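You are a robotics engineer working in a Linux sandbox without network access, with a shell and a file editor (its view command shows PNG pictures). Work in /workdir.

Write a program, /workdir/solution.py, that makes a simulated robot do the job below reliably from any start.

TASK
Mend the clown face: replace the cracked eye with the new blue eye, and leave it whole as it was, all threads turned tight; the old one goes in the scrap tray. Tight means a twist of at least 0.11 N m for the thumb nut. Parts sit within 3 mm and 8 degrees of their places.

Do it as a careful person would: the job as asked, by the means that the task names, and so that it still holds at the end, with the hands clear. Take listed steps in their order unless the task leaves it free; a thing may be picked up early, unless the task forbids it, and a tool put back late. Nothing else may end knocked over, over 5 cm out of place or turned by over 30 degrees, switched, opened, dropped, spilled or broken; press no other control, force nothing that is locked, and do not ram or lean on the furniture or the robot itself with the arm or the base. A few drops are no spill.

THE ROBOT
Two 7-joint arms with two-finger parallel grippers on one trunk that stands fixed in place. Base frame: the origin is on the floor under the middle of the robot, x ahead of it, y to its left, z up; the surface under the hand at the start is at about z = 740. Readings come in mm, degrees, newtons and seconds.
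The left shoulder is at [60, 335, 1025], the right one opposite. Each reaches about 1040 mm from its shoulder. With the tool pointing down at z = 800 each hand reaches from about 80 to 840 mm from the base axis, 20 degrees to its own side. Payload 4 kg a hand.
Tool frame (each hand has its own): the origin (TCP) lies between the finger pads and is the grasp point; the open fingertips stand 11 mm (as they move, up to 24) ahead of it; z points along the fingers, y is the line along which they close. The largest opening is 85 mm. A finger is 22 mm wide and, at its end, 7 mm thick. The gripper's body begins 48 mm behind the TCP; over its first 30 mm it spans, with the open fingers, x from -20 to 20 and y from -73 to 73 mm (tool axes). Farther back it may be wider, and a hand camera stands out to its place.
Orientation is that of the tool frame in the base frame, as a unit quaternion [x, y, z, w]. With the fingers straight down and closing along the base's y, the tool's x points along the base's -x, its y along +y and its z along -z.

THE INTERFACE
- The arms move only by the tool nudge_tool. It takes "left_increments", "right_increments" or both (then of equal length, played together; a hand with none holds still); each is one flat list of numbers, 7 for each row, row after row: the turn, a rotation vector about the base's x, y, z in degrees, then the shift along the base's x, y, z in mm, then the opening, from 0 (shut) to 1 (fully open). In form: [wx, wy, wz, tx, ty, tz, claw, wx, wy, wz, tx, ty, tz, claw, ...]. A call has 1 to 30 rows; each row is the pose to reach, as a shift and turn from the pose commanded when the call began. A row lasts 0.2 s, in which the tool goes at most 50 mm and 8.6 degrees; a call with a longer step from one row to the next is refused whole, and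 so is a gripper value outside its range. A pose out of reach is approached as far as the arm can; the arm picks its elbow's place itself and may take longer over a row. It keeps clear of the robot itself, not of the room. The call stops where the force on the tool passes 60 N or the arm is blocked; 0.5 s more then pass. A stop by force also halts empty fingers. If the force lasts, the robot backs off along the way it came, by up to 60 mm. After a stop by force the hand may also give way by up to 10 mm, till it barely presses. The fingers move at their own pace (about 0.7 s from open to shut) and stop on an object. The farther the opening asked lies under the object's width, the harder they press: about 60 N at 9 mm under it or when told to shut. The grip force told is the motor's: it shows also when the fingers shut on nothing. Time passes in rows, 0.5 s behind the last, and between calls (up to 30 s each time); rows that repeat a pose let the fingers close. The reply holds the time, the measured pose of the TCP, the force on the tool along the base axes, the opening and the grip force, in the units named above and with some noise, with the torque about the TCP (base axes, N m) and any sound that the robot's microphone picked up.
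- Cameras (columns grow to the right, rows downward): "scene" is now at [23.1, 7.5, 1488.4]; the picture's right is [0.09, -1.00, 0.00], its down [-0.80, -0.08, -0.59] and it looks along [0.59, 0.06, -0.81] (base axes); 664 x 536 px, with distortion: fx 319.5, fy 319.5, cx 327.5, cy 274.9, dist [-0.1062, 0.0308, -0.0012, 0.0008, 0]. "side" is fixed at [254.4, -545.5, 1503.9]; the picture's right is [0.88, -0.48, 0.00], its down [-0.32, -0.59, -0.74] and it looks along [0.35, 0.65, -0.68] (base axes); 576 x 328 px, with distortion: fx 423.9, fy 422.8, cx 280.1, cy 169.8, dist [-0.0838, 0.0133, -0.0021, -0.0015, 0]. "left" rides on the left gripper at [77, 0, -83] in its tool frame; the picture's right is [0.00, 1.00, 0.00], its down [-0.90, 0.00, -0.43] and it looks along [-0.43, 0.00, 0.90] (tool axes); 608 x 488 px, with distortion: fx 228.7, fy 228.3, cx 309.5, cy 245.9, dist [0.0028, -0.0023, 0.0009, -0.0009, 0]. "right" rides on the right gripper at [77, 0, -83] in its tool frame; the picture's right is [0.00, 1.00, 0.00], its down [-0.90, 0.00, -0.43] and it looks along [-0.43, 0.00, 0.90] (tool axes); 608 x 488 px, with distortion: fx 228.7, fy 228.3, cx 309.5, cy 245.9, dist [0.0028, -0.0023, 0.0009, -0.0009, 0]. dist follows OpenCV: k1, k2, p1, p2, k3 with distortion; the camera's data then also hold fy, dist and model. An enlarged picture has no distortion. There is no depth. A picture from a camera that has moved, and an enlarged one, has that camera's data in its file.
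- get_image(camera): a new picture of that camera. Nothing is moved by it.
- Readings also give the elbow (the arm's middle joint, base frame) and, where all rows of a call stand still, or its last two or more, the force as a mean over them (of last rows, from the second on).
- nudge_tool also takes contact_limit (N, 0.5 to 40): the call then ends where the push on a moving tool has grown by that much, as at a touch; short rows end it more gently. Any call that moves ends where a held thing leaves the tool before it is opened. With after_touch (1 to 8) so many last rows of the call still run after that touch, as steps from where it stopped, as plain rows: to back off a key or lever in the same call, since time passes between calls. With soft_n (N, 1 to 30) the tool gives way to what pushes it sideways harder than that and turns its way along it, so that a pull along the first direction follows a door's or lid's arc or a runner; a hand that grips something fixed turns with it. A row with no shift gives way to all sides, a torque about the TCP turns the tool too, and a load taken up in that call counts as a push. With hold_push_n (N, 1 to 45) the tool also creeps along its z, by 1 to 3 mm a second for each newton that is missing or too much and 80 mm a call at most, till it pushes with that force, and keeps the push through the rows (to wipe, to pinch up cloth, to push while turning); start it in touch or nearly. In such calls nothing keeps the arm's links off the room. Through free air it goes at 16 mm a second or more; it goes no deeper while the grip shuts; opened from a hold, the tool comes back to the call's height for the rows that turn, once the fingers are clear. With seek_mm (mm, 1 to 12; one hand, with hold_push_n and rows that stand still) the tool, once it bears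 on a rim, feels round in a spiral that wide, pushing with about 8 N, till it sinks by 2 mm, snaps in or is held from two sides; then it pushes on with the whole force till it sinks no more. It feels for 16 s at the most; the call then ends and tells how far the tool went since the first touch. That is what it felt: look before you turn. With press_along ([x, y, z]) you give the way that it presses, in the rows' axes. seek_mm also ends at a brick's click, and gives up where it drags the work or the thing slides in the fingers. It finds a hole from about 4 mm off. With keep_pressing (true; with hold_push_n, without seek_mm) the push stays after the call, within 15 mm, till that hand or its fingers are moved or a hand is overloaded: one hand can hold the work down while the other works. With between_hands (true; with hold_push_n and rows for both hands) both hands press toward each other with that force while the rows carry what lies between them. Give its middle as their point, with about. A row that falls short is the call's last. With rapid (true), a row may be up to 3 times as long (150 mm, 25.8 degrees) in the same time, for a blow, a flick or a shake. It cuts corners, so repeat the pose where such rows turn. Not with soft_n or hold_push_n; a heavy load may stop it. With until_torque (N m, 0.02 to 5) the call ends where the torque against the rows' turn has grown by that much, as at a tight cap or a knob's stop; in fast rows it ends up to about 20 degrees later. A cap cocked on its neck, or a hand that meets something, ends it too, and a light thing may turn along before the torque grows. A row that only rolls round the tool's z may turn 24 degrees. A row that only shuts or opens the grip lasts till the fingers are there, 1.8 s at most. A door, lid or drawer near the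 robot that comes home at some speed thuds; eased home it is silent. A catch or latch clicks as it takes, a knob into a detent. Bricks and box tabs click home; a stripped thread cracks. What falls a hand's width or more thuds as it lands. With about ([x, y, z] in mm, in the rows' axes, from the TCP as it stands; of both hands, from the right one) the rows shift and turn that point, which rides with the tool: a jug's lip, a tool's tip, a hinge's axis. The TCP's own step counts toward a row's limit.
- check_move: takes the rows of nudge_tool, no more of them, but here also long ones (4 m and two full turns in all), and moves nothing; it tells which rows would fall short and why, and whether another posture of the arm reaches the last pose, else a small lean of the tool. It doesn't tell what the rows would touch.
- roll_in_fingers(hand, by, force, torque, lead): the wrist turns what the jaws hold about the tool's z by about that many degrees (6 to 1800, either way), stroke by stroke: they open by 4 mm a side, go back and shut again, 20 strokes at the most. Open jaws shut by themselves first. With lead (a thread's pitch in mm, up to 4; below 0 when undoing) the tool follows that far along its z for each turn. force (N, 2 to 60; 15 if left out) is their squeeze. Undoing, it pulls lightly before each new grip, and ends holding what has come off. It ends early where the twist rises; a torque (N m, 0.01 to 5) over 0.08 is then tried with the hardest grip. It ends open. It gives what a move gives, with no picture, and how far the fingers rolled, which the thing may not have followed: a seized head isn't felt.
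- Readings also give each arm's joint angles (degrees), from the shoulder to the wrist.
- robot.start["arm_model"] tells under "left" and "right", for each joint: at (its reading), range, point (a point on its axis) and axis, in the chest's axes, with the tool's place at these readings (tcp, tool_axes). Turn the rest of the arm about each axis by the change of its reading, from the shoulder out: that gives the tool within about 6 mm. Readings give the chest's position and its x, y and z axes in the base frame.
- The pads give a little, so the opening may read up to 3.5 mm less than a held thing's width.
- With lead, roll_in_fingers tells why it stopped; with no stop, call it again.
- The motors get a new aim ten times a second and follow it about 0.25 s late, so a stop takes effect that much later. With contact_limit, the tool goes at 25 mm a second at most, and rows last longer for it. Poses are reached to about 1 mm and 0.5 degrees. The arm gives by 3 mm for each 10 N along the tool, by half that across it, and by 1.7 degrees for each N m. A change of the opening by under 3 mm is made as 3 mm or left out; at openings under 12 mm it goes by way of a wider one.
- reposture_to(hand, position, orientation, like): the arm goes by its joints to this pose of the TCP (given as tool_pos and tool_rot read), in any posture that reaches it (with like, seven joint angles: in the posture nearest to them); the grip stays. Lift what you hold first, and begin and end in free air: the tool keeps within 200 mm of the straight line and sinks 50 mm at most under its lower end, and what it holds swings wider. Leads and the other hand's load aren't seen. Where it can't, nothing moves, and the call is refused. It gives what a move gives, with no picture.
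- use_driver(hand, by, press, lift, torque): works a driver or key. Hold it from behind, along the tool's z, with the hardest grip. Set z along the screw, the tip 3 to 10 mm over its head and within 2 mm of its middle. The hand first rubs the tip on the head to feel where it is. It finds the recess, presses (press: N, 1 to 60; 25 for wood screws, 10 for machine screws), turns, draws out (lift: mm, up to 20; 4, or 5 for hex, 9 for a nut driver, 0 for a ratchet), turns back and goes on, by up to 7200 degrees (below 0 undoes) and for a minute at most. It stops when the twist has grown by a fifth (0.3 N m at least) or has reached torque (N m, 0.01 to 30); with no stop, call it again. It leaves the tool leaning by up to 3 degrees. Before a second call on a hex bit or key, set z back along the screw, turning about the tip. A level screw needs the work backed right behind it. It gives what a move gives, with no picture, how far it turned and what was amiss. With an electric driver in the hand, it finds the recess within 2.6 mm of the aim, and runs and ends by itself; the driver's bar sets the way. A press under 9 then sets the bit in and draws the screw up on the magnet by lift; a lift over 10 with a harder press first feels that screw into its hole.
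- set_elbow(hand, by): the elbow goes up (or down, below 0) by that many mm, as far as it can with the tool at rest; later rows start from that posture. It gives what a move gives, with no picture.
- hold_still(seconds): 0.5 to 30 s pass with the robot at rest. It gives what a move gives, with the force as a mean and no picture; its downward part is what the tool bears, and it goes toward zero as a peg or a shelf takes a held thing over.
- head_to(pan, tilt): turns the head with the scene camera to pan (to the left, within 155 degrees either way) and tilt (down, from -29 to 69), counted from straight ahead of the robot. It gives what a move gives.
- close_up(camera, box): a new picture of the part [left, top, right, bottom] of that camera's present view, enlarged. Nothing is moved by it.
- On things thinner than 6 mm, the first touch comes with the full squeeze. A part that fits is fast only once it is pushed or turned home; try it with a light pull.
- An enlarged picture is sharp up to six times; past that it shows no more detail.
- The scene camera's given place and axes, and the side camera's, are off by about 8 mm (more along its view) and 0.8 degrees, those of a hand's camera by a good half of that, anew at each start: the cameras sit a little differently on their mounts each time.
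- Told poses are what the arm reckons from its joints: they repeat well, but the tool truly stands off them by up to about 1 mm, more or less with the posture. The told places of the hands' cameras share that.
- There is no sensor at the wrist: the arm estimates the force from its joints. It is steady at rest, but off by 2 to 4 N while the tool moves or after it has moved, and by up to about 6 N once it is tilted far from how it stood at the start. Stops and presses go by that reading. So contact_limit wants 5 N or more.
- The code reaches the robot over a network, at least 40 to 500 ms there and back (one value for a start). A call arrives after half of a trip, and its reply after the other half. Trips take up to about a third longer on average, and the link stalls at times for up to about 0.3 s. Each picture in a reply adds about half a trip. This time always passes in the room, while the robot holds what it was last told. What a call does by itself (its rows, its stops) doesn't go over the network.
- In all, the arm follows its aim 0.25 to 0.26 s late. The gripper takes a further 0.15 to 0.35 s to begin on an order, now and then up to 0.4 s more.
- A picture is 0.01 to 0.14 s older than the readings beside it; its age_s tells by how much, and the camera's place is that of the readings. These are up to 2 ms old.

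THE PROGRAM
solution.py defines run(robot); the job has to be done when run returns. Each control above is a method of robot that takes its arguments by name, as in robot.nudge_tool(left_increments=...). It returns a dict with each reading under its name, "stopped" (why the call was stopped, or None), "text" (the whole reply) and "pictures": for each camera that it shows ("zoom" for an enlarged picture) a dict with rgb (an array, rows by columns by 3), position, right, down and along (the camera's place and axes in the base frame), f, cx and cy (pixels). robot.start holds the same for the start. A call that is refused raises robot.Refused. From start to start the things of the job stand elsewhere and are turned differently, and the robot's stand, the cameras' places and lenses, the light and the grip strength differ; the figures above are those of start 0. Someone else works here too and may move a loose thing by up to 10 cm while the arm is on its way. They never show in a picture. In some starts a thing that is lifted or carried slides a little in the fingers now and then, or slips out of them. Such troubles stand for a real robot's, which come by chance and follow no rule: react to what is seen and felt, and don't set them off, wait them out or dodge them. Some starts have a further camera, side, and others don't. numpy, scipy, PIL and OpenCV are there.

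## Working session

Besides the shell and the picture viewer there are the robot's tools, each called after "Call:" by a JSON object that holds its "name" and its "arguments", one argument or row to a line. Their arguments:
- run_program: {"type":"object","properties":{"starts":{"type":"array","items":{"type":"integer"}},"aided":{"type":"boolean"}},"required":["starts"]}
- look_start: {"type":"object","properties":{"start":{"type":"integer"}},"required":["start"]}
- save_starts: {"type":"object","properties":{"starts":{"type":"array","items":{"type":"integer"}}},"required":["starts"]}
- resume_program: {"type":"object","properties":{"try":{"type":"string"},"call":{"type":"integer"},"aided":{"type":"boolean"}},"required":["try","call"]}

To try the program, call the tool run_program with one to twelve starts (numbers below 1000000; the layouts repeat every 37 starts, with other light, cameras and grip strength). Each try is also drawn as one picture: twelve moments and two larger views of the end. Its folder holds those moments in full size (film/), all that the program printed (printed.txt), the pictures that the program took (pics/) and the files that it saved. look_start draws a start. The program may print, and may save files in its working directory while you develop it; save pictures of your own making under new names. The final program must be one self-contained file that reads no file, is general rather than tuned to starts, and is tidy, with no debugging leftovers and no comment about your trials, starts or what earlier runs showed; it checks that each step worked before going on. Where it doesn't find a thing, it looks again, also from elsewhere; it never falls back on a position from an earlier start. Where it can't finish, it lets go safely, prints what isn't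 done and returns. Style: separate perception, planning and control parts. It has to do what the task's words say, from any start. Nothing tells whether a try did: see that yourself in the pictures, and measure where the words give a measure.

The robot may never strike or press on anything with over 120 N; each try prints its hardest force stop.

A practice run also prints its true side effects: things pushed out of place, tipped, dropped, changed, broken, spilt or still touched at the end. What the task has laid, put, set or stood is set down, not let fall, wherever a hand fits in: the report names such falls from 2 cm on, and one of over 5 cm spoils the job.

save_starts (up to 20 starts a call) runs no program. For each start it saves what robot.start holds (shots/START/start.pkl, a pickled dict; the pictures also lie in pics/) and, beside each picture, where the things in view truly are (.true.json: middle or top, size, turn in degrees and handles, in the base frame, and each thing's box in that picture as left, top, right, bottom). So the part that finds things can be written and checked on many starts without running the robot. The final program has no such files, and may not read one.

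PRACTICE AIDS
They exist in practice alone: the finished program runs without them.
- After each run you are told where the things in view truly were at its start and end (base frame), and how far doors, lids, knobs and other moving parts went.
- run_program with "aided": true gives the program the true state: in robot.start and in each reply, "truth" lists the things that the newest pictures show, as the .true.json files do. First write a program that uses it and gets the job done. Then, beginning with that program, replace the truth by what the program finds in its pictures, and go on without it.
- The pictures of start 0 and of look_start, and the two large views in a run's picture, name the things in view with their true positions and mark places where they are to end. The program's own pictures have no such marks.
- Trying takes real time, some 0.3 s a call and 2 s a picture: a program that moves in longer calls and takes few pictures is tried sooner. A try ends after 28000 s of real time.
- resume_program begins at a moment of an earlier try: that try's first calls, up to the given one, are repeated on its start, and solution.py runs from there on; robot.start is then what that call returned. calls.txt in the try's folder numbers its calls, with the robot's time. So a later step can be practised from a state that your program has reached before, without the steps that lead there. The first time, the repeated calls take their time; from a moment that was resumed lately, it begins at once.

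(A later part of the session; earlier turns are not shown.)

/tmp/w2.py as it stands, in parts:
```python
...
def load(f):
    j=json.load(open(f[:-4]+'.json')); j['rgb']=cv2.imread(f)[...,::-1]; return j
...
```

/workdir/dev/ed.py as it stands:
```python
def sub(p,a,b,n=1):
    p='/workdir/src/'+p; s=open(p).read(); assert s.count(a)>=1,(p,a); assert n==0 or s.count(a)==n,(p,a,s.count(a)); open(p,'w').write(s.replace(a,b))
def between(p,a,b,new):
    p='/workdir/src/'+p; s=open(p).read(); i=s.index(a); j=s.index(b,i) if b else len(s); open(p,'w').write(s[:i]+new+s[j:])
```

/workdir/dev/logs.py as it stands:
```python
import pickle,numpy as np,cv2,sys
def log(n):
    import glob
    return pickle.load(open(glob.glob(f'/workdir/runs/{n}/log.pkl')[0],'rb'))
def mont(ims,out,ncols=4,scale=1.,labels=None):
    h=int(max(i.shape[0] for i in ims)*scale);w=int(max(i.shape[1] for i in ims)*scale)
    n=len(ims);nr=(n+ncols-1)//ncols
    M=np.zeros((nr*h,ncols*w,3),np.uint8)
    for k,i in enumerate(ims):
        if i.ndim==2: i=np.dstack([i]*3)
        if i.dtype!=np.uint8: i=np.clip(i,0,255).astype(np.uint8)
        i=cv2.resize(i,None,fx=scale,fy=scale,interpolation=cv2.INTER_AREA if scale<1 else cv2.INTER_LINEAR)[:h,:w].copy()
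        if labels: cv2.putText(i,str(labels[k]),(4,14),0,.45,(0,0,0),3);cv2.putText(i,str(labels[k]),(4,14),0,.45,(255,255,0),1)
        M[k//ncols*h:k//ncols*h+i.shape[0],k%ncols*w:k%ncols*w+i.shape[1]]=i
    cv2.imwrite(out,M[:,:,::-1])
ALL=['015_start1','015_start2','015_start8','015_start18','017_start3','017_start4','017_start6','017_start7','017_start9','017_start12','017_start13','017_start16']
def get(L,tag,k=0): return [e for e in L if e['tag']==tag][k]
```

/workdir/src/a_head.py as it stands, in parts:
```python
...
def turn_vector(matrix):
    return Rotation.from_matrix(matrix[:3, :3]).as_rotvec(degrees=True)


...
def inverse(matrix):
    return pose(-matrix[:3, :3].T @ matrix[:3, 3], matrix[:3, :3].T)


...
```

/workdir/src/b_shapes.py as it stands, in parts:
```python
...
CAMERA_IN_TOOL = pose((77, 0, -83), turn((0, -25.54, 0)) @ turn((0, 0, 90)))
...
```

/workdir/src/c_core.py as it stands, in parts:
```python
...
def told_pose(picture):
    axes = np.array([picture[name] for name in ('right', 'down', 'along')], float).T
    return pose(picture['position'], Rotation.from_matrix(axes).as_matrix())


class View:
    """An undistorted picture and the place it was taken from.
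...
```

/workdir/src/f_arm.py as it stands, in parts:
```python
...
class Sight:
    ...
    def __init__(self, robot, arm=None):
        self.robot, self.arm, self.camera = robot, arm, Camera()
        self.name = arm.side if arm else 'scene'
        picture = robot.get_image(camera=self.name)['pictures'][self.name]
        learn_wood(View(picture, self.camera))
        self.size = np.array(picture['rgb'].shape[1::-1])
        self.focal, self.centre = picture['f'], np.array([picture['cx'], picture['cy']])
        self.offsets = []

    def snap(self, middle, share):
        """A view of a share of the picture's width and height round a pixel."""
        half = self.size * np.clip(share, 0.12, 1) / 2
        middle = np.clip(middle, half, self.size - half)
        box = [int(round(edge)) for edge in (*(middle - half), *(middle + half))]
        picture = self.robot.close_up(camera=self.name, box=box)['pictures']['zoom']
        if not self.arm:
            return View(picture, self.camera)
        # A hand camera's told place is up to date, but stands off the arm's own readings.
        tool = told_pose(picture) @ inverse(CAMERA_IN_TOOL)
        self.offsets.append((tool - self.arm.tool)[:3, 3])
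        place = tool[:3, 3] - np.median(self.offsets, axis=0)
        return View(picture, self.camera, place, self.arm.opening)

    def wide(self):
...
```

```bash
cd /workdir; cat src/g_job.py; cat dev/hook.py; cat build.sh; cat /tmp/f.sh
```

```text
# ======================================================================================
# Control: the steps of the job
# ======================================================================================

REST_PLACES = {'left': (380, 400, 1080), 'right': (380, -400, 1080)}
# With the elbow outward like this, the wrist has room to turn both ways over the table.
REST_JOINTS = [-78, 26, -95, 96, 26, 86, 161]
TRIES = 12


def find_head(robot, arms):
    """Finds the clown's face with the head camera and makes sure of it with the nearer hand."""
    for pan, tilt in ((0, 50), (0, 38), (30, 50), (-30, 50), (0, 62)):
        robot.head_to(pan=pan, tilt=tilt)
        scene = Sight(robot)
        view = scene.snap(scene.centre - (0, 0.03 * scene.size[1]), 0.5)
        for nose in noses(view)[:2]:
            arm = arms['left' if nose.place[1] > 0 else 'right']
            with suppress(Setback):
                return approach_face(robot, arm, nose.place)
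            arm.glide(tool_pose(REST_PLACES[arm.side]))
    raise Setback('the clown face is nowhere to be seen')


def approach_face(robot, arm, nose):
    """Looks at a supposed nose from above; gives a hand that knows the bench, and wide views."""
    stands = [tool_pose(nose + (-100, 0, 170)), tool_pose(nose + (-60, 70 * arm.span.sign, 170))]
    if not all(np.isfinite(arm.span.effort(stand)) for stand in stands):
        raise Setback('the face is out of reach')
    arm.glide(stands[0], WIDE_OPEN, rest=2)
    sight = Sight(robot, arm)
    wide_views, close_views = [sight.wide()], [sight.zoom(nose, 75)]
    sight.camera.mount = mount_by_fingers(wide_views[0]).mount
    arm.glide(stands[1], rest=2)
    wide_views.append(sight.wide())
    close_views.append(sight.zoom(nose, 75))
    fits = [recognise_face(point, close_views)
            for point in middles(PLATE, close_views, nose[2] - PLATE.middle[2])
            if np.linalg.norm(point - nose) < 60]
    if not fits or best_of(fits).score < 0.5:
        raise Setback('that is not the face')
    bench = Bench(best_of(fits).place)
    bench.chart(wide_views)
    hand = Hand(arm, sight, bench)
    calibrate(hand, wide_views, close_views)
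    return hand, wide_views


def calibrate(hand, wide_views, views):
    """Views the face from many sides, which tells both its place and the camera's on the hand."""
    sight, head = hand.sight, hand.bench.head
    nose = carry(head, PLATE.middle)
    for distance, yaw, lean in ((120, 0, 0), (60, 0, 18), (60, -30, 5), (55, 0, 0), (55, 35, 0),
                                (55, 75, 0), (110, 75, 0)):
        hand.go_and_face(nose, distance, yaw, lean)
        views.append(sight.zoom(nose - 8 * UP, 45))
        if distance > 100:
            wide_views.append(sight.wide())
    finger_view = sight.zoom(carry(hand.arm.tool, (0, 0, -3)), 50)
    for reach in (5.0, 1.5):
        head, score, sight.camera.mount = mount_by_face(head, views, finger_view, reach)
    if score < 0.7:
        raise Setback('the views of the face do not agree')
    hand.bench = Bench(head)
    hand.bench.chart(wide_views)


class ThumbScrew:
    """Turns the thumb nut on its stud in short strokes that keep the fingers clear of the eyes."""

    SWING = 38.0
    OFF_CENTRE = 5.0
    OPEN, LIGHT, FIRM = 24.0, 12.0, 8.0
    RISE_PER_STROKE = 0.19
    TWIST, LAST_TWIST = 0.16, 0.25

    def __init__(self, hand, seat):
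        self.hand, self.arm, self.seat = hand, hand.arm, seat
        self.height = 0.0

    def tool(self, angle, push=0.0):
        place = self.seat[:3, 3] + UP * (max(self.height + 25.2, 26.3) - push)
        return tool_pose(place, bearing(self.seat[:, 0]) + angle) @ pose((self.OFF_CENTRE, 0, 0))

    def straddle(self, way):
        """Brings the open fingers down round the nut, to where a stroke begins."""
        tool = self.tool(-way * self.SWING)
        self.hand.travel(backed(tool, HOVER), self.OPEN)
        self.measure()
        if self.arm.feel_toward(tool, 8, 8.0) > 2.5:
            raise Setback('the fingers do not get down round the thumb nut')

    def measure(self):
        """Looks how high the nut stands over its seat."""
        bench, guess = self.hand.bench, shifted(self.seat, UP * self.height)
        view = self.hand.view_of(NUT, guess)
        found = fit(NUT.shape, guess, [view], (0.15, 0.15, 4, 0, 0, 0), others=bench.solids(NUT))
        if found.score < 0.5:
            self.hand.forget(NUT)
            raise Setback('the thumb nut is not on its stud')
        self.height = found.place[2, 3] - self.seat[2, 3]
        bench.places[NUT] = shifted(self.seat, UP * self.height)

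    def strokes(self, way, grip):
        """Three strokes, anticlockwise for way 1, and a look at what they did."""
        angles, rows = way * np.linspace(-self.SWING, self.SWING, 5), []
        push = 0.2 if way < 0 else -0.05
        self.arm.move(self.tool(angles[0]), self.OPEN)
        for _ in range(3):
            rows += [(self.tool(angle, push * index), grip) for index, angle in enumerate(angles)]
            self.height = np.clip(self.height + way * self.RISE_PER_STROKE, 0, THREAD_LENGTH + 1)
            rows += [(self.tool(angle), self.OPEN) for angle in angles[::-1]]
        self.arm.play(rows)
        self.measure()

    def undo(self):
        """Turns the nut until it has risen off its thread, and a little more."""
        self.straddle(1)
        spare = 0
        for _ in range(20):
            self.strokes(1, self.FIRM if self.height < 1 else self.LIGHT)
            spare += self.height > THREAD_LENGTH - 0.9
            if spare == 3:
                return
        raise Setback('the thumb nut does not come loose')

    def run_down(self):
        """Turns the nut down until it is all but seated."""
        self.straddle(-1)
        start = self.height
        for batch in range(18):
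            if self.height < 0.6:
                return
            if batch == 5 and self.height > start - 1.2:
                break
            self.strokes(-1, self.LIGHT)
        raise Setback('the thumb nut does not take its thread')

    def firm_stroke(self, twist, swing):
        """A slow stroke with a firm grip that ends at a twist; tells if it met that at once."""
        arm = self.arm
        arm.move(self.tool(self.SWING), self.OPEN)
        arm.set_grip(self.FIRM)
        start = arm.tool
        rows = [(self.tool(self.SWING - angle), self.FIRM) for angle in np.arange(4, swing + 1, 4)]
        at_once = arm.play(rows, until_torque=twist) and difference(arm.tool, start)[1] < 20
        arm.set_grip(self.OPEN)
        return at_once

    def tighten(self):
        """Turns on until three strokes in a row meet the twist at once, then nips the nut up.

        One such stop alone proves little, since the torque reading wavers.
        """
        stops = 0
        for _ in range(24):
            stops = stops + 1 if self.firm_stroke(self.TWIST, 2 * self.SWING) else 0
            if stops == 3:
                self.firm_stroke(self.LAST_TWIST, 20)
                self.measure()
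                if self.height < 1.2:
                    return
                break
        raise Setback('the thumb nut does not get tight')


class Repair:
    """The steps of the job, each of which is tried again after a setback."""

    def __init__(self, hand, wide_views):
        self.hand, self.bench, self.wide_views = hand, hand.bench, wide_views
        self.seats = {PLATE: self.bench.head}

    def steps(self):
        return [('finding the scrap tray and the new eye', self.find_supplies),
                ('taking off the face plate', lambda: self.bring(PLATE, Parking())),
                ('telling the cracked eye from the good one', self.look_inside),
                ('taking off the thumb nut', self.remove_nut),
                ('taking off the eye clamp', lambda: self.bring(CLAMP, Parking())),
                ('putting the cracked eye into the scrap tray', self.scrap_old_eye),
                ('putting in the new eye', self.fit_eyes),
                ('putting the eye clamp back', lambda: self.bring(CLAMP, Seat(self.seats[CLAMP]))),
                ('turning the thumb nut tight', self.fit_nut),
                ('snapping the face plate on', self.fit_plate),
                ('making sure that the cracked eye is in the tray', self.check_scrap)]

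    def attempt(self, step):
        for tries_left in reversed(range(TRIES)):
            try:
                return step()
            except Setback as setback:
                self.hand.recover()
                if not tries_left or isinstance(setback, Lost):
                    raise

    def locate(self, part):
        """Finds a part whose place is not known, and rights it if it is found in another guise.

        One that fell may well be back in its seat.
        """
        hand = self.hand
        if part not in self.bench.places and part in self.seats:
            middle = carry(self.seats[part], part.centre)
            if np.linalg.norm((hand.last_seen[part.name] - middle)[:2]) < 40:
                with suppress(Setback):
                    hand.go_and_face(middle, 75)
                    self.bench.places[part] = self.seats[part]
                    hand.confirm(part)
        for _ in range(4):
            if part in self.bench.places:
                return
            found = hand.search(part)
            if found is not part:
                hand.fish_out(found)
        raise Setback(f'the {part.name} does not come to lie right')

    def look_at_tray(self):
        """Makes sure of the scrap tray's place, and searches for it if it has gone."""
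        if TRAY in self.bench.places:
            self.hand.go_and_face(carry(self.bench.places[TRAY], TRAY.centre), 72)
            with suppress(Setback):
                self.hand.confirm(TRAY)
        self.locate(TRAY)

    def bring(self, part, destination):
        """Takes a part to a destination unless it is there, with a change of grip if need be.

        What has fallen into the scrap tray is taken up and set down properly, if it can be.
        """
        hand = self.hand
        for _ in range(6):
            self.locate(part)
            arrived = destination.has(self.bench, part)
            if arrived and not (part is OLD_EYE and part in hand.fallen):
                return
            grasp, stop = hand.choose_grasp(part, destination)
            if stop is None and arrived:
                return
            if stop is None:
                hand.fish_out(part)
                continue
            hand.take(part, grasp)
            if isinstance(stop, Scrap):
                self.look_at_tray()
            hand.put(stop)
        raise Setback(f'the {part.name} does not stay in its place')

    def find_supplies(self):
        for part in (TRAY, NEW_EYE):
            self.locate(part)
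        self.bench.chart(self.wide_views)

    def look_inside(self):
        """Notes where each part sits in the open head, and which of the eyes is the cracked one."""
        hand, bench, views = self.hand, self.bench, []
        middle = carry(bench.head, (-3, 0, 15))
        for yaw in (60, 0):
            hand.go_and_face(middle, 75, yaw)
            views.append(hand.sight.zoom(middle, 48))
        sockets = sorted((bench.head @ socket for socket in SOCKETS),
                         key=lambda place: sum(blueness(view, place) for view in views))
        seats = {OLD_EYE: sockets[0], GOOD_EYE: sockets[1],
                 NUT: bench.head @ NUT_SEAT, CLAMP: bench.head @ CLAMP_SEAT}
        bench.places.update(seats)
        for part, seat in seats.items():
            found = refine(part, seat, views, bench.solids(part), 2.0)
            if found.score < 0.5:
                raise Setback(f'the {part.name} is not to be seen in the head')
            bench.places[part] = self.seats[part] = found.place
        self.seats[NEW_EYE] = self.seats[OLD_EYE]
        self.screw = ThumbScrew(hand, self.seats[NUT])
        self.seats[NUT] = shifted(self.seats[NUT], UP * LOOSE_NUT_HEIGHT)

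    def remove_nut(self):
        self.locate(NUT)
        if np.linalg.norm((self.bench.places[NUT] - self.seats[NUT])[:2, 3]) < 2:
            self.screw.undo()
        self.bring(NUT, Parking())

    def scrap_old_eye(self):
        self.locate(TRAY)
        self.bring(OLD_EYE, Scrap())

    def fit_eyes(self):
        self.bring(NEW_EYE, Seat(self.seats[NEW_EYE]))
        with suppress(Setback):
            self.hand.confirm(GOOD_EYE)
        self.bring(GOOD_EYE, Seat(self.seats[GOOD_EYE]))

    def fit_nut(self):
        """Sets the nut on its stud and turns it tight; one that does not catch is set on anew."""
        screw = self.screw
        if NUT not in self.bench.places or screw.height > THREAD_LENGTH - 1:
            self.bring(NUT, Parking())
            self.bring(NUT, Seat(self.seats[NUT]))
            screw.height = LOOSE_NUT_HEIGHT
        screw.run_down()
        screw.tighten()

    def fit_plate(self):
        """Sets the face plate on and presses its nose with the shut fingertips until it snaps."""
        hand, arm, seat = self.hand, self.hand.arm, self.seats[PLATE]
        self.bring(PLATE, Seat(shifted(seat, UP * 1.4)))
        hand.go_and_face(carry(seat, PLATE.middle + UP * 11), tip_reach(SHUT) + 15, grip=SHUT)
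        touch = arm.aim
        arm.feel_toward(shifted(touch, -20 * UP), 6, 2.5)
        for _ in range(14):
            arm.move(shifted(arm.aim, -3 * UP), rest=1)
            snapped = 'snap' in arm.reply['text']
            if snapped or arm.reading('ft_force')[2] > 48:
                break
        arm.glide(backed(touch, 35))
        if not snapped:
            self.bring(PLATE, Parking())
            raise Setback('the face plate does not snap on')
        self.bench.places[PLATE] = seat

    def check_scrap(self):
        self.look_at_tray()
        with suppress(Setback):
            self.hand.confirm(OLD_EYE)
        self.scrap_old_eye()


def run(robot):
    arms = {side: Arm(robot, side) for side in REST_PLACES}
    try:
        for side, arm in arms.items():
            arm.glide(tool_pose(REST_PLACES[side]))
        for arm in arms.values():
            arm.take_posture(REST_JOINTS)
        repair = Repair(*find_head(robot, arms))
        for arm in arms.values():
            if arm is not repair.hand.arm:
                arm.glide(shifted(arm.aim, (-60, 180 * arm.span.sign, 0)))
    except Setback as setback:
        print(f'Nothing is done: {setback}.')
        return
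    steps = repair.steps()
    try:
        while steps:
            repair.attempt(steps[0][1])
            steps.pop(0)
        print('The clown face is mended, and the cracked eye is in the scrap tray.')
    except Setback as setback:
        print(f'Gave up: {setback}. Not done: {"; ".join(name for name, _ in steps)}.')
    with suppress(Setback):
        repair.hand.travel(tool_pose(REST_PLACES[repair.hand.arm.side]))


# ---------------------------------------------------------------- dev only
import pickle, traceback, functools, time as _time
np.set_printoptions(precision=2, suppress=True, linewidth=200)
_OUT = open('out.txt', 'w', buffering=1); _LOG = []; _S = dict(t=0, truth=[], depth=0, n=0, hand=None)
_NAMES = {'new eye': 'blue eye', 'good eye': 'blue eye'}
def say(*a): print('[%4.0f c%d]' % (_S['t'], _S['n']) + ' ' * _S['depth'], *a, file=_OUT)
def _short(a):
    if isinstance(a, Part): return a.name
    if isinstance(a, np.ndarray) and a.shape == (4, 4): return 'P%s%s' % (a[:3, 3].round(1), np.round(Span.angles(_S['span'], a)) if a[2, 2] < 0 and 'span' in _S else ' h%.1f t%.1f' % (bearing(a[:, 0]), tilt_of(a)))
    if isinstance(a, Fit): return 'Fit(%.2f %s)' % (a.score, _short(a.place))
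    if isinstance(a, Hold): return 'Hold(%.2f pinch%s swing%.1f)' % (a.score, carry(a.place, a.part.pinch), np.degrees(np.arctan2(a.place[0, 2], -a.place[2, 2])))
    if isinstance(a, Plan): return 'Plan(%.2f %s)' % (a.cost, _short(a.goal @ a.grasp))
    if isinstance(a, float): return '%.2f' % a
    if isinstance(a, (bool, int, str, np.ndarray, type(None))): return str(a)
    if isinstance(a, (Seat, Parking, Scrap)): return type(a).__name__
    if isinstance(a, (tuple, list)) and len(a) < 5: return '(' + ' '.join(filter(None, map(_short, a))) + ')'
    return ''
def _truth(part, place):
    c = carry(place, part.centre)
    ts = sorted((t for t in _S['truth'] if t['name'] == _NAMES.get(part.name, part.name) and 'centre' in t), key=lambda t: np.linalg.norm(t['centre'] - c))
    return 'err%s yaw%s tilt%s' % ((c - ts[0]['centre']).round(1), ts[0].get('yaw'), ts[0].get('tilt')) if ts else ''
def _wrap(owner, name, enter=True):
    f = owner[name] if isinstance(owner, dict) else getattr(owner, name)
    @functools.wraps(f)
    def g(*a, **k):
        args = ' '.join(filter(None, map(_short, a))) if enter else ' '.join(x.name for x in a if isinstance(x, Part))
        if enter: say(name, args)
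        _S['depth'] += 1
        try: r = f(*a, **k)
        except Setback as e:
            if not hasattr(e, 'told'): e.told = 1; say('!! SETBACK', e)
            raise
        finally: _S['depth'] -= 1
        extra = ''
        if isinstance(r, Fit) and isinstance(a[0], Part): extra = _truth(a[0], r.place)
        if isinstance(r, Hold): extra = _truth(r.part, _LOG[-1]['tool'] @ r.place) + (' same' if r is a[0] else '')
        if name == 'measure': extra = 'h=%.2f ' % a[0].height + _truth(NUT, shifted(a[0].seat, UP * a[0].height))
        if name.startswith('mount'): extra = str(r.mount[:3, 3]) + str(turn_vector(r.mount))
        if r is not None or extra or not enter: say('=', name, '' if enter else args, _short(r), extra)
        return r
    if isinstance(owner, dict): owner[name] = g
    else: setattr(owner, name, g)
for _n in ('refine', 'take_hold', 'check_hold', 'recognise_face', 'mount_by_fingers', 'mount_by_face', 'blueness'): _wrap(globals(), _n, False)
_refine = refine
def _quiet_recognise(f):
    def g(*a, **k):
        globals()['refine'] = _refine.__wrapped__
        try: return f(*a, **k)
        finally: globals()['refine'] = _refine
    return g
recognise = _quiet_recognise(recognise); _wrap(globals(), 'recognise', False)
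for _n in ('search', 'examine', 'take', 'put', 'recover', 'fish_out', 'shed'): _wrap(Hand, _n)
for _n in ('first_in_reach', 'lower'): _wrap(Hand, _n, False)
for _n in ('undo', 'run_down', 'tighten'): _wrap(ThumbScrew, _n)
_wrap(ThumbScrew, 'measure', False); _wrap(Arm, 'feel_toward', False)
for _n in ('bring', 'look_inside', 'fit_plate', 'check_scrap', 'look_at_tray', 'fit_nut'): _wrap(Repair, _n)
_wrap(globals(), 'approach_face')
_snap = Sight.snap
def _snap2(self, *a):
    v = _snap(self, *a)
    _LOG.append(dict(t=_S['t'], n=_S['n'], jpg=cv2.imencode('.jpg', v.rgb.astype(np.uint8), [cv2.IMWRITE_JPEG_QUALITY, 97, cv2.IMWRITE_JPEG_SAMPLING_FACTOR, cv2.IMWRITE_JPEG_SAMPLING_FACTOR_444])[1], pic={k: x for k, x in _S['pic'].items() if k != 'rgb'}, tool=v.tool, o=v.opening, mount=v.camera.mount, wood=v.camera.wood, truth=_S['truth'],
                     places={p.name: q for p, q in _S['hand'].bench.places.items()} if _S['hand'] else {}, head=_S['hand'].bench.head if _S['hand'] else None, hold=(_S['hand'].hold.part.name, *_S['hand'].hold[1:]) if _S['hand'] and _S['hand'].hold else None))
    return v
Sight.snap = _snap2
_hi = Hand.__init__
def _hi2(self, *a): _hi(self, *a); _S['hand'] = self; _S['span'] = self.span
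Hand.__init__ = _hi2
class _Spy:
    def __init__(s, r): s._r = r; s.start = r.start; s.Refused = r.Refused
    def __getattr__(s, n):
        def call(**k):
            try: r = getattr(s._r, n)(**k)
            except s.Refused as e: say('!! REFUSED', n, e); raise
            _S['n'] += 1; _S['t'] = r.get('time', _S['t'])
            if 'zoom' in r.get('pictures', {}): _S['truth'] = r.get('truth') or []; _S['pic'] = r['pictures']['zoom']
            side = 'left' if 'left_increments' in k else 'right'
            notes = [l for l in r['text'].split('\n') if l.startswith(('stopped', 'heard')) or 'reach' in l and 'every row' not in l or 'short' in l or 'first touch' in l]
            if notes or 'until_torque' in k or n == 'nudge_tool' and abs(r[side + '_ft_force'][2]) > 14:
                say('  >', n, ' | '.join(l.split(';')[0][:150] for l in notes).replace('the force on the tool changed by as much as was asked', 'touch'), *((r[side + '_tool_pos'], 'F', r[side + '_ft_force'], 'Tz', r[side + '_ft_torque'][2], 'o', r[side + '_opening'], 'g', r[side + '_grip_force'], 'yaw %.1f' % (bearing(Rotation.from_quat(r[side + '_tool_rot']).as_matrix()[:, 1]) - 90)) if n == 'nudge_tool' else ()))
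            return r
        return call
_run = run
def run(robot):
    try: _run(_Spy(robot))
    except Exception: say(traceback.format_exc()); print(traceback.format_exc()[-600:])
    finally: say('end'); pickle.dump(_LOG, open('views.pkl', 'wb'))
#!/bin/sh
cd /workdir; cat src/[a-z]_*.py > solution.py; for f in "$@"; do cat dev/$f.py >> solution.py; done; python3 -c "exec(open('solution.py').read())" && wc -l solution.py
f(){ cut -c1-170 runs/$1/out.txt | grep -v "touch \[" | grep -v feel_toward | grep -v measure | awk -v a=$2 -v b=$3 '{t=substr($0,2,4)+0; if(t>=a&&t<=b)print}'; }
```

```bash
cd /workdir; cat src/d_find.py; cat /tmp/c3.py; cat /tmp/mt.py; cat dev/x.py
```

```text
# ======================================================================================
# Perception: finding the parts, on the table and in the hand
# ======================================================================================

TABLE_ABOUT = 740.0


def disc(radius):
    return cv2.getStructuringElement(cv2.MORPH_ELLIPSE, (2 * radius + 1,) * 2)


def learn_wood(view):
    """Tells a view's camera the colour of wood, going by the table's top just before the robot."""
    pixels = view.project(corners(range(350, 550, 5), range(-150, 100, 5), [TABLE_ABOUT]))[0]
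    view.camera.wood = [np.median(sample(layer, pixels)) for layer in np.moveaxis(view.rgb, -1, 0)]
    wooden = view.material('wood')
    view.camera.wood = np.median(view.rgb[wooden >= wooden.max() / 2], axis=0)


Patch = namedtuple('Patch', 'view pixel place')


def patches(view, part, level, known=()):
    """The patches of a part's material and size in a view, were the part to stand at that level."""
    mask = (view.material(part.material) > 0.5) & ~view.cover([*view.blinds, *known])
    mask = cv2.morphologyEx(ndimage.binary_fill_holes(mask).view(np.uint8), cv2.MORPH_OPEN, disc(1))
    _, _, boxes, pixels = cv2.connectedComponentsWithStats(mask)
    places = view.at_height(pixels, level + part.middle[2])
    areas = boxes[:, 4] * (view.ray(pixels) @ view.frame[:3, 2]) / view.project(places)[1] ** 2
    return [Patch(view, pixel, place) for pixel, place, area
            in list(zip(pixels, places, areas))[1:] if part.areas[0] < area < part.areas[1]]


def share_of(view, material, points):
    """How much of what a view shows at some points is of a material."""
    pixels = view.project(points)[0]
    seen = view.holds(pixels) & (sample(view.cover(view.blinds).view(np.uint8), pixels) == 0)
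    return float(np.sum(sample(view.material(material), pixels)[seen]) / max(seen.sum(), 1))


def noses(view):
    """Red patches that may be the clown's nose: first the near ones amid skin and bare table."""
    def wood_around(patch):
        rings = [arc(radius, TABLE_ABOUT, patch.place, 90, 270, 6) for radius in (90, 120, 150)]
        return share_of(view, 'wood', np.vstack(rings))

    def doubt(patch):
        skin_around = share_of(view, 'skin', arc(25, patch.place[2] - 15, patch.place))
        return np.linalg.norm(patch.place[:2]) / 300 - wood_around(patch) - skin_around

    found = patches(view, PLATE, TABLE_ABOUT + HEAD_ABOVE_TABLE)
    return sorted((patch for patch in found if wood_around(patch) > 0.35), key=doubt)


def crossing(patches):
    """The point nearest to the lines of sight of some patches, and how far it is off them."""
    rays = [patch.view.ray(patch.pixel) for patch in patches]
    across = np.array([np.eye(3) - np.outer(ray, ray) for ray in rays])
    origins = np.array([patch.view.origin for patch in patches])
    point = np.linalg.lstsq(np.vstack(across), np.einsum('nij,nj->ni', across, origins).ravel(),
                            rcond=None)[0]
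    return point, np.linalg.norm(np.einsum('nij,nj->ni', across, point - origins), axis=1).max()


def middles(part, views, level, known=()):
    """Points where two views agree on a patch of a part's material."""
    first, second = (patches(view, part, level, known) for view in views)
    crossings = [crossing((one, other)) for one in first for other in second]
    return [point for point, miss in crossings if miss < 2 + 0.15 * part.radius]


def attitudes(part):
    """The ways in which a part comes to rest, as poses on a table at height 0."""
    if part.is_round:
        return part.standing + [spun(heading) @ part.lying for heading in range(0, 360, 30)]
    return [spun(heading) @ stance for stance in part.stances for heading in range(0, 360, 24)]


def refine(part, guess, views, others=(), reach=4.0):
    """The fit of a part that keeps its height and its tilt."""
    spin = 0 if part.is_round and tilt_of(guess) < 5 else 3 * reach
    return fit(part.shape, guess, views, (reach, reach, 0, 0, 0, spin), reach, others=others)


def tumbles(part):
    """The ways in which a part may be turned when it leans on something."""
    tips = [spun(way) @ pose(axes=turn((0, tilt, 0))) @ spun(-way) for tilt in part.tilts
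            for way in np.linspace(0, 360, 1 + int(11 * np.sin(np.radians(tilt))), endpoint=False)]
    return tips if part.is_round else [tip @ rest for tip in tips for rest in attitudes(part)]


def best_of(fits):
    return max(fits, key=lambda found: found.score)


def recognise(part, middle, views, table, others=()):
    """The best fit of a part round a point: at rest on the table, or else leaning on something."""
    def centred(attitude):
        return shifted(attitude, middle - carry(attitude, part.middle))

    def loosely(guess, reach=5.0):
        return fit(part.shape, guess, views, (5, 5, 5, 15, 15, 15), reach, pivot=part.middle,
                   others=others)

    resting = best_of(refine(part, pose([*centred(rest)[:2, 3], table]) @ rest, views, others,
                             5.0 + 0.1 * part.radius) for rest in attitudes(part))
    if part is TRAY:
        return resting
    fits = [loosely(resting.place)]
    if max(resting.score, fits[0].score) < 0.8:
        rough = sorted((loosely(centred(tumble), 12.0) for tumble in tumbles(part)),
                       key=lambda found: found.score)
        fits += [loosely(found.place) for found in rough[-3:]]
    leaning = best_of(fits)
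    return leaning if leaning.score > max(0.72, resting.score + 0.1) else resting


def recognise_face(middle, views):
    """The best fit of the nose and the mouth round a point, for a face that looks straight up."""
    guesses = [upright(middle, heading) @ pose(-PLATE.middle) for heading in range(0, 360, 20)]
    centred = fit(PLATE.shape[:1], guesses[0], views, (6, 6, 6, 0, 0, 0), 6.0).place
    fits = [fit(PLATE.shape[:2], shifted(guess, (centred - guesses[0])[:3, 3]), views,
                (2, 2, 2, 0, 0, 12), pivot=PLATE.middle) for guess in guesses]
    return best_of(fits)


def mount_by_fingers(view):
    """Where the hand's camera sits on its mount, from where it sees the finger pads."""
    pads = pad_outlines(view.opening)
    return fit(pads, view.tool, [], (0,) * 6, 12.0, mount_slack=(5, 5, 8, 0, 0, 0.5),
               anchors=[(view, pads, view.tool)])


def mount_by_face(head, views, finger_view, reach):
    """The head's pose and the camera's mount together, from views of the face from many sides."""
    return fit(PLATE.shape[:2], head, views, (5, 5, 5, 0, 0, 5), reach, pivot=PLATE.middle,
               mount_slack=(4, 4, 6, 1, 1, 1),
               anchors=[(finger_view, pad_outlines(finger_view.opening), finger_view.tool)])


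def blueness(view, place):
    """How blue the iris of an eye at that place looks."""
    return share_of(view, 'blue', carry(place, lathe([(3.8, 34), (5.2, 33.6)])))


Hold = namedtuple('Hold', 'part place score')


def take_hold(part, place, view, others):
    """How a part lies in the fingers that have just shut on it where it rests."""
    axes = view.tool[:3, :3]
    level = turn(UP * bearing(axes[:, 1]))
    slack = (1.5, 0.6, 0, 0, 0, 0 if part.is_round and tilt_of(place) < 5 else 2)
    found = fit(part.shape, place, [view], slack, 2.5, level, part.pinch, others)
    place = found.place if found.score > 0.45 else place
    return Hold(part, inverse(view.tool) @ place, found.score)


def check_hold(hold, view):
    """How a carried part lies in the fingers now: it may have slid or swung. None if not seen."""
    part, place, axes = hold.part, view.tool @ hold.place, view.tool[:3, :3]
    same = fit(part.shape, place, [view], (0,) * 6, 0.8)
    if same.score > max(0.55, hold.score - 0.12):
        return hold
    pinch = carry(place, part.pinch)
    turns = [(0, swing, 0) for swing in (0, 9, -9, 18, -18, 30, -30)]
    turns += [] if part.is_round else [(0, 0, twist) for twist in (6, -6, 14, -14)]
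    best = best_of(fit(part.shape, pose(pinch, turn(axes @ vector)) @ shifted(place, -pinch),
                       [view], (2, 0.5, 2, 2, 7, 4), 4.0, axes, part.pinch) for vector in turns)
    if best.score > max(0.5, same.score + 0.12):
        return Hold(part, inverse(view.tool) @ best.place, best.score)
    return hold if same.score > 0.42 else None


exec(open('/workdir/dev/lib.py').read())
from multiprocessing import Pool
def setup(n):
    V=Views(n); cam=Camera(); cam.wood=V.L[-1]['wood']
    def mk(e):
        v=View(dict(e['pic'],rgb=cv2.imdecode(e['jpg'],1)),cam,e['tool'][:3,3],e['o']); v.e=e; return v
    E=[e for e in V.L if e['tool'] is not None]
    k=next(i for i,e in enumerate(E) if 400<e['pic']['f']<700 and i>10); E=E[k-13:k+1]
    vs=[mk(e) for e in E]
    truth=[np.array(t['centre']) for v in vs for t in v.e['truth'] if t['name']=='face plate'][0]
    head=upright((truth[0]-.4,truth[1],791.7))
    return cam,vs,head
def one(n):
    cam,vs,head=setup(n); out=[n+' off %s'%((told_pose(vs[5].e['pic'])@inverse(CAMERA_IN_TOOL))[:3,3]-vs[5].tool[:3,3])]
    f0=[v.focal for v in vs]
    for eps in (-.04,-.02,0,.02,.04):
        for v,f in zip(vs,f0): v.focal=f*(1+eps)
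        cam.mount=np.eye(4); cam.mount=m0=mount_by_fingers(vs[0]).mount
        close=[v for v in vs[:-1] if v.focal>300]; h=head
        for reach in (5,1.5): h,sc,cam.mount=mount_by_face(h,close,vs[-1],reach)
        rms=np.sqrt(np.mean(np.concatenate([miss(v,PLATE.shape[:2],h,(),.8)[1] for v in close]).clip(-.8,.8)**2))
        vs[-1].blinds=[]; pm=miss(vs[-1],pad_outlines(vs[-1].opening),vs[-1].tool,(),.8)[1]
        out.append(f'   {eps:+.2f} sc{sc:.2f} rms{rms:.2f} pad{np.median(abs(pm)):.2f} err{(h-head)[:3,3]} m0{m0[:3,3]} m{cam.mount[:3,3]}{turn_vector(cam.mount)}')
    return '\n'.join(out)
if __name__=='__main__':
    print('\n'.join(Pool(8).map(one,['046_start119','037_start55','046_start187','046_start162','041_start56','046_start149'])))
exec(open('/workdir/dev/lib.py').read())
from multiprocessing import Pool
def one(d):
    s=int(d[6:]); st=pickle.load(open(d+'/start.pkl','rb')); out=[]
    for side in ('left','right'):
        p=st['pictures'][side]; cam=Camera(); learn_wood(View(p,cam))
        v=View(p,cam,(told_pose(p)@inverse(CAMERA_IN_TOOL))[:3,3],st[side+'_opening'])
        f=mount_by_fingers(v); out.append((s,side,f.score,f.mount[:3,3],turn_vector(f.mount)))
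    return out
R=sum(Pool(8).map(one,glob.glob('shots/*')),[])
M=np.array([r[3] for r in R]); print(M.mean(0),M.std(0),np.percentile([r[2] for r in R],[0,5,25,50]))
for r in sorted(R,key=lambda r:r[2])[:10]: print('low',*r)
for r in sorted(R,key=lambda r:-np.linalg.norm(r[3]))[:12]: print('far',*r)
def _run(robot):
    arms = {side: Arm(robot, side) for side in REST_PLACES}
    for a in arms.values(): a.glide(tool_pose(REST_PLACES[a.side]))
    for a in arms.values(): a.take_posture(REST_JOINTS)
    for a in arms.values():
        s = a.span.sign
        for p, yaw, lean, roll in (((450, 0, 950), 0, 0, 0), ((450, 0, 950), 90, 0, 0), ((450, 0, 950), 180, 0, 0), ((450, 0, 950), 0, 45, 0), ((450, 0, 950), 0, 0, 25), ((620, 0, 950), 0, 0, 0), ((400, 0, 800), 0, 0, 0)):
            a.glide(tool_pose(p, yaw * s, lean, roll), 0, rest=3)
            pic = robot.close_up(camera=a.side, box=[0, 0, 600, 480])['pictures']['zoom']
            t = told_pose(pic) @ inverse(CAMERA_IN_TOOL); o = (t - a.tool)[:3, 3]
            say(a.side, p, yaw, lean, roll, 'base', o, 'tool', a.tool[:3, :3].T @ o, 'rot', turn_vector(inverse(a.tool) @ t))
        a.feel_toward(tool_pose((400, 0, 750)), 6, 2.5); a.move(a.aim, rest=3)
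        say('table', a.tool[2, 3] - tip_reach(0), a.reading('ft_force'))
        a.move(tool_pose((400, 0, 950))); a.glide(tool_pose(REST_PLACES[a.side]))
    say(robot.start['text'][:1500])
```

```bash
cd /workdir; ls runs | tail -20; ls runs/046_start119; head -c 1500 runs/046_start119/calls.txt; grep -n "CAMERA_IN_TOOL" src/*.py
```

```text
041_start86
041_start88
041_start89
041_start90
041_start91
041_start92
046_start115
046_start119
046_start149
046_start151
046_start161
046_start162
046_start187
046_start192
046_start198
046_start230
046_start235
046_start91
047_start119
047_start162
calls.txt
film
film.png
out.txt
pics
printed.txt
solution.py
views.pkl
1 2.7 s nudge_tool
2 5.8 s nudge_tool
3 7.4 s reposture_to
4 8.9 s reposture_to
5 10.0 s head_to
6 10.1 s get_image
7 10.2 s close_up
8 14.3 s nudge_tool
9 14.3 s get_image
10 14.5 s close_up
11 14.6 s close_up
12 16.3 s nudge_tool
13 16.3 s close_up
14 16.4 s close_up
15 19.4 s nudge_tool
16 20.6 s nudge_tool
17 20.7 s close_up
18 20.8 s close_up
19 22.3 s nudge_tool
20 23.5 s nudge_tool
21 23.6 s close_up
22 26.0 s nudge_tool
23 27.2 s nudge_tool
24 27.2 s close_up
25 29.1 s nudge_tool
26 31.0 s nudge_tool
27 31.1 s close_up
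28 33.0 s nudge_tool
29 34.1 s nudge_tool
30 34.2 s close_up
31 36.1 s nudge_tool
32 37.2 s nudge_tool
33 37.3 s close_up
34 38.8 s nudge_tool
35 38.9 s close_up
36 39.0 s close_up
37 39.1 s close_up
38 42.2 s nudge_tool
39 45.0 s nudge_tool
40 46.2 s nudge_tool
41 46.3 s close_up
42 48.6 s nudge_tool
43 49.8 s nudge_tool
44 49.9 s close_up
45 51.3 s nudge_tool
46 52.5 s nudge_tool
47 52.5 s close_up
48 57.1 s nudge_tool
49 58.3 s nudge_tool
50 58.4 s close_up
51 60.3 s nudge_tool
52 61.5 s nudge_tool
53 61.5 s close_up
54 62.8 s nudge_tool
55 64.0 s nudge_tool
56 64.0 s close_up
57 66.9 s check_move
58 68.9 s nudge_tool
59 70.0 s nudge_tool
60 70.1 s close_up
61 73.0 s nudge_tool
62 73.0 s close_up
63 74.5 s nudge_tool
64 74.6 s close_up
65 75.8 s nudge_tool
66 78.2 s nudge_tool
67 78.4 s check_move
68 80.8 s nudge_tool
69 82.2 s nudge_tool
70 82.2 s close_up
71 82.9 s check_move
72 84.0 s nudge_tool
73 86.1 s nudge_tool
74 87.3 s nudge_tool
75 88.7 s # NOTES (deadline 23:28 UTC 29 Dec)
src/b_shapes.py:9:CAMERA_IN_TOOL = pose((77, 0, -83), turn((0, -25.54, 0)) @ turn((0, 0, 90)))
src/c_core.py:53:            self.tool = pose(tool_place, (self.told @ inverse(CAMERA_IN_TOOL))[:3, :3])
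src/c_core.py:54:            self.told = self.tool @ CAMERA_IN_TOOL
src/f_arm.py:136:        tool = told_pose(picture) @ inverse(CAMERA_IN_TOOL)
src/f_arm.py:146:        local = carry(inverse(self.arm.tool @ CAMERA_IN_TOOL @ self.camera.mount), point)
```

```bash
cd /workdir; cat > /tmp/off.py <<'E'
exec(open('/workdir/dev/lib.py').read())
R=[]
for d in glob.glob('shots/*'):
    st=pickle.load(open(d+'/start.pkl','rb'))
    for side in ('left','right'):
        p=st['pictures'][side]; t=told_pose(p)@inverse(CAMERA_IN_TOOL)
        ax=Rotation.from_quat(st[side+'_tool_rot']).as_matrix()
        R.append((int(d[6:]),side,t[:3,3]-st[side+'_tool_pos'],turn_vector(ax.T@t[:3,:3])))
O=np.array([r[2] for r in R]); print(O.mean(0),O.std(0), np.percentile(np.linalg.norm(O,axis=1),[0,10,25,50,75,90,100]))
for r in sorted(R,key=lambda r:-np.linalg.norm(r[2]))[:24]: print(*r)
E
python3 /tmp/off.py
```

```text
[ 0.03 -0.02 -0.07] [0.76 0.72 0.74] [0.07 0.3  0.41 0.89 1.43 1.63 6.24]
119 right [ 2.14  1.12 -5.75] [-0.09  0.04  0.  ]
167 right [ 1.74  0.32 -5.45] [ 0.03  0.04 -0.  ]
120 right [ 2.23  1.34 -3.68] [-0.02  0.1  -0.03]
166 right [ 0.7  1.2 -3.4] [ 0.05  0.11 -0.13]
162 left [-1.88  0.16 -1.17] [-0.02  0.05 -0.03]
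226 right [ 1.71 -1.26  0.32] [0.03 0.06 0.13]
236 right [-1.57  1.1  -0.16] [0.06 0.05 0.09]
1 right [ 1.3  -1.33  0.39] [ 0.02  0.09 -0.04]
4 right [ 1.75 -0.64  0.35] [ 0.04 -0.04  0.04]
240 right [-1.09  1.42  0.51] [-0.08 -0.01  0.04]
0 right [ 1.36 -1.18  0.26] [0.12 0.14 0.12]
158 right [-0.25 -1.72  0.36] [0.01 0.1  0.02]
129 right [-1.65  0.45  0.36] [-0.01 -0.01 -0.02]
189 right [-1.63 -0.61  0.16] [0.12 0.11 0.04]
11 right [-0.84 -1.4   0.57] [ 0.02 -0.02  0.06]
229 right [-0.42  1.52  0.68] [-0.01  0.02  0.09]
228 right [ 1.15 -1.17  0.45] [-0.01  0.04  0.07]
198 right [0.28 1.63 0.28] [-0.    0.24 -0.02]
190 right [ 1.06 -1.12  0.66] [0.04 0.07 0.1 ]
114 right [1.49 0.63 0.28] [ 0.05  0.17 -0.07]
165 right [-0.89  1.22  0.6 ] [0.04 0.04 0.06]
233 right [-1.02  1.17  0.48] [-0.06 -0.06  0.01]
155 right [-1.43  0.69  0.28] [0.02 0.09 0.06]
152 right [-1.47 -0.35  0.52] [-0.06 -0.02 -0.03]
```

```bash
cd /workdir; cp -r src src_046; python3 - <<'E'
exec(open('/workdir/dev/ed.py').read())
sub('f_arm.py','''        if not self.arm:
            return View(picture, self.camera)
        # A hand camera's told place is up to date, but stands off the arm's own readings.
        tool = told_pose(picture) @ inverse(CAMERA_IN_TOOL)
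        self.offsets.append((tool - self.arm.tool)[:3, 3])
        place = tool[:3, 3] - np.median(self.offsets, axis=0)
        return View(picture, self.camera, place, self.arm.opening)
''','''        if not self.arm:
            return View(picture, self.camera)
        # A hand camera's told place stands off the arm's own reading, which is the truer one.
        return View(picture, self.camera, self.arm.tool[:3, 3], self.arm.opening)
''')
sub('f_arm.py','''        self.offsets = []
''','')
E
sed -i "s/tool=v.tool, o=v.opening,/tool=v.tool, reading=self.arm and self.arm.tool, o=v.opening,/" dev/hook.py; ./build.sh hook; rm -f out.txt
```

```text
2075 solution.py
```

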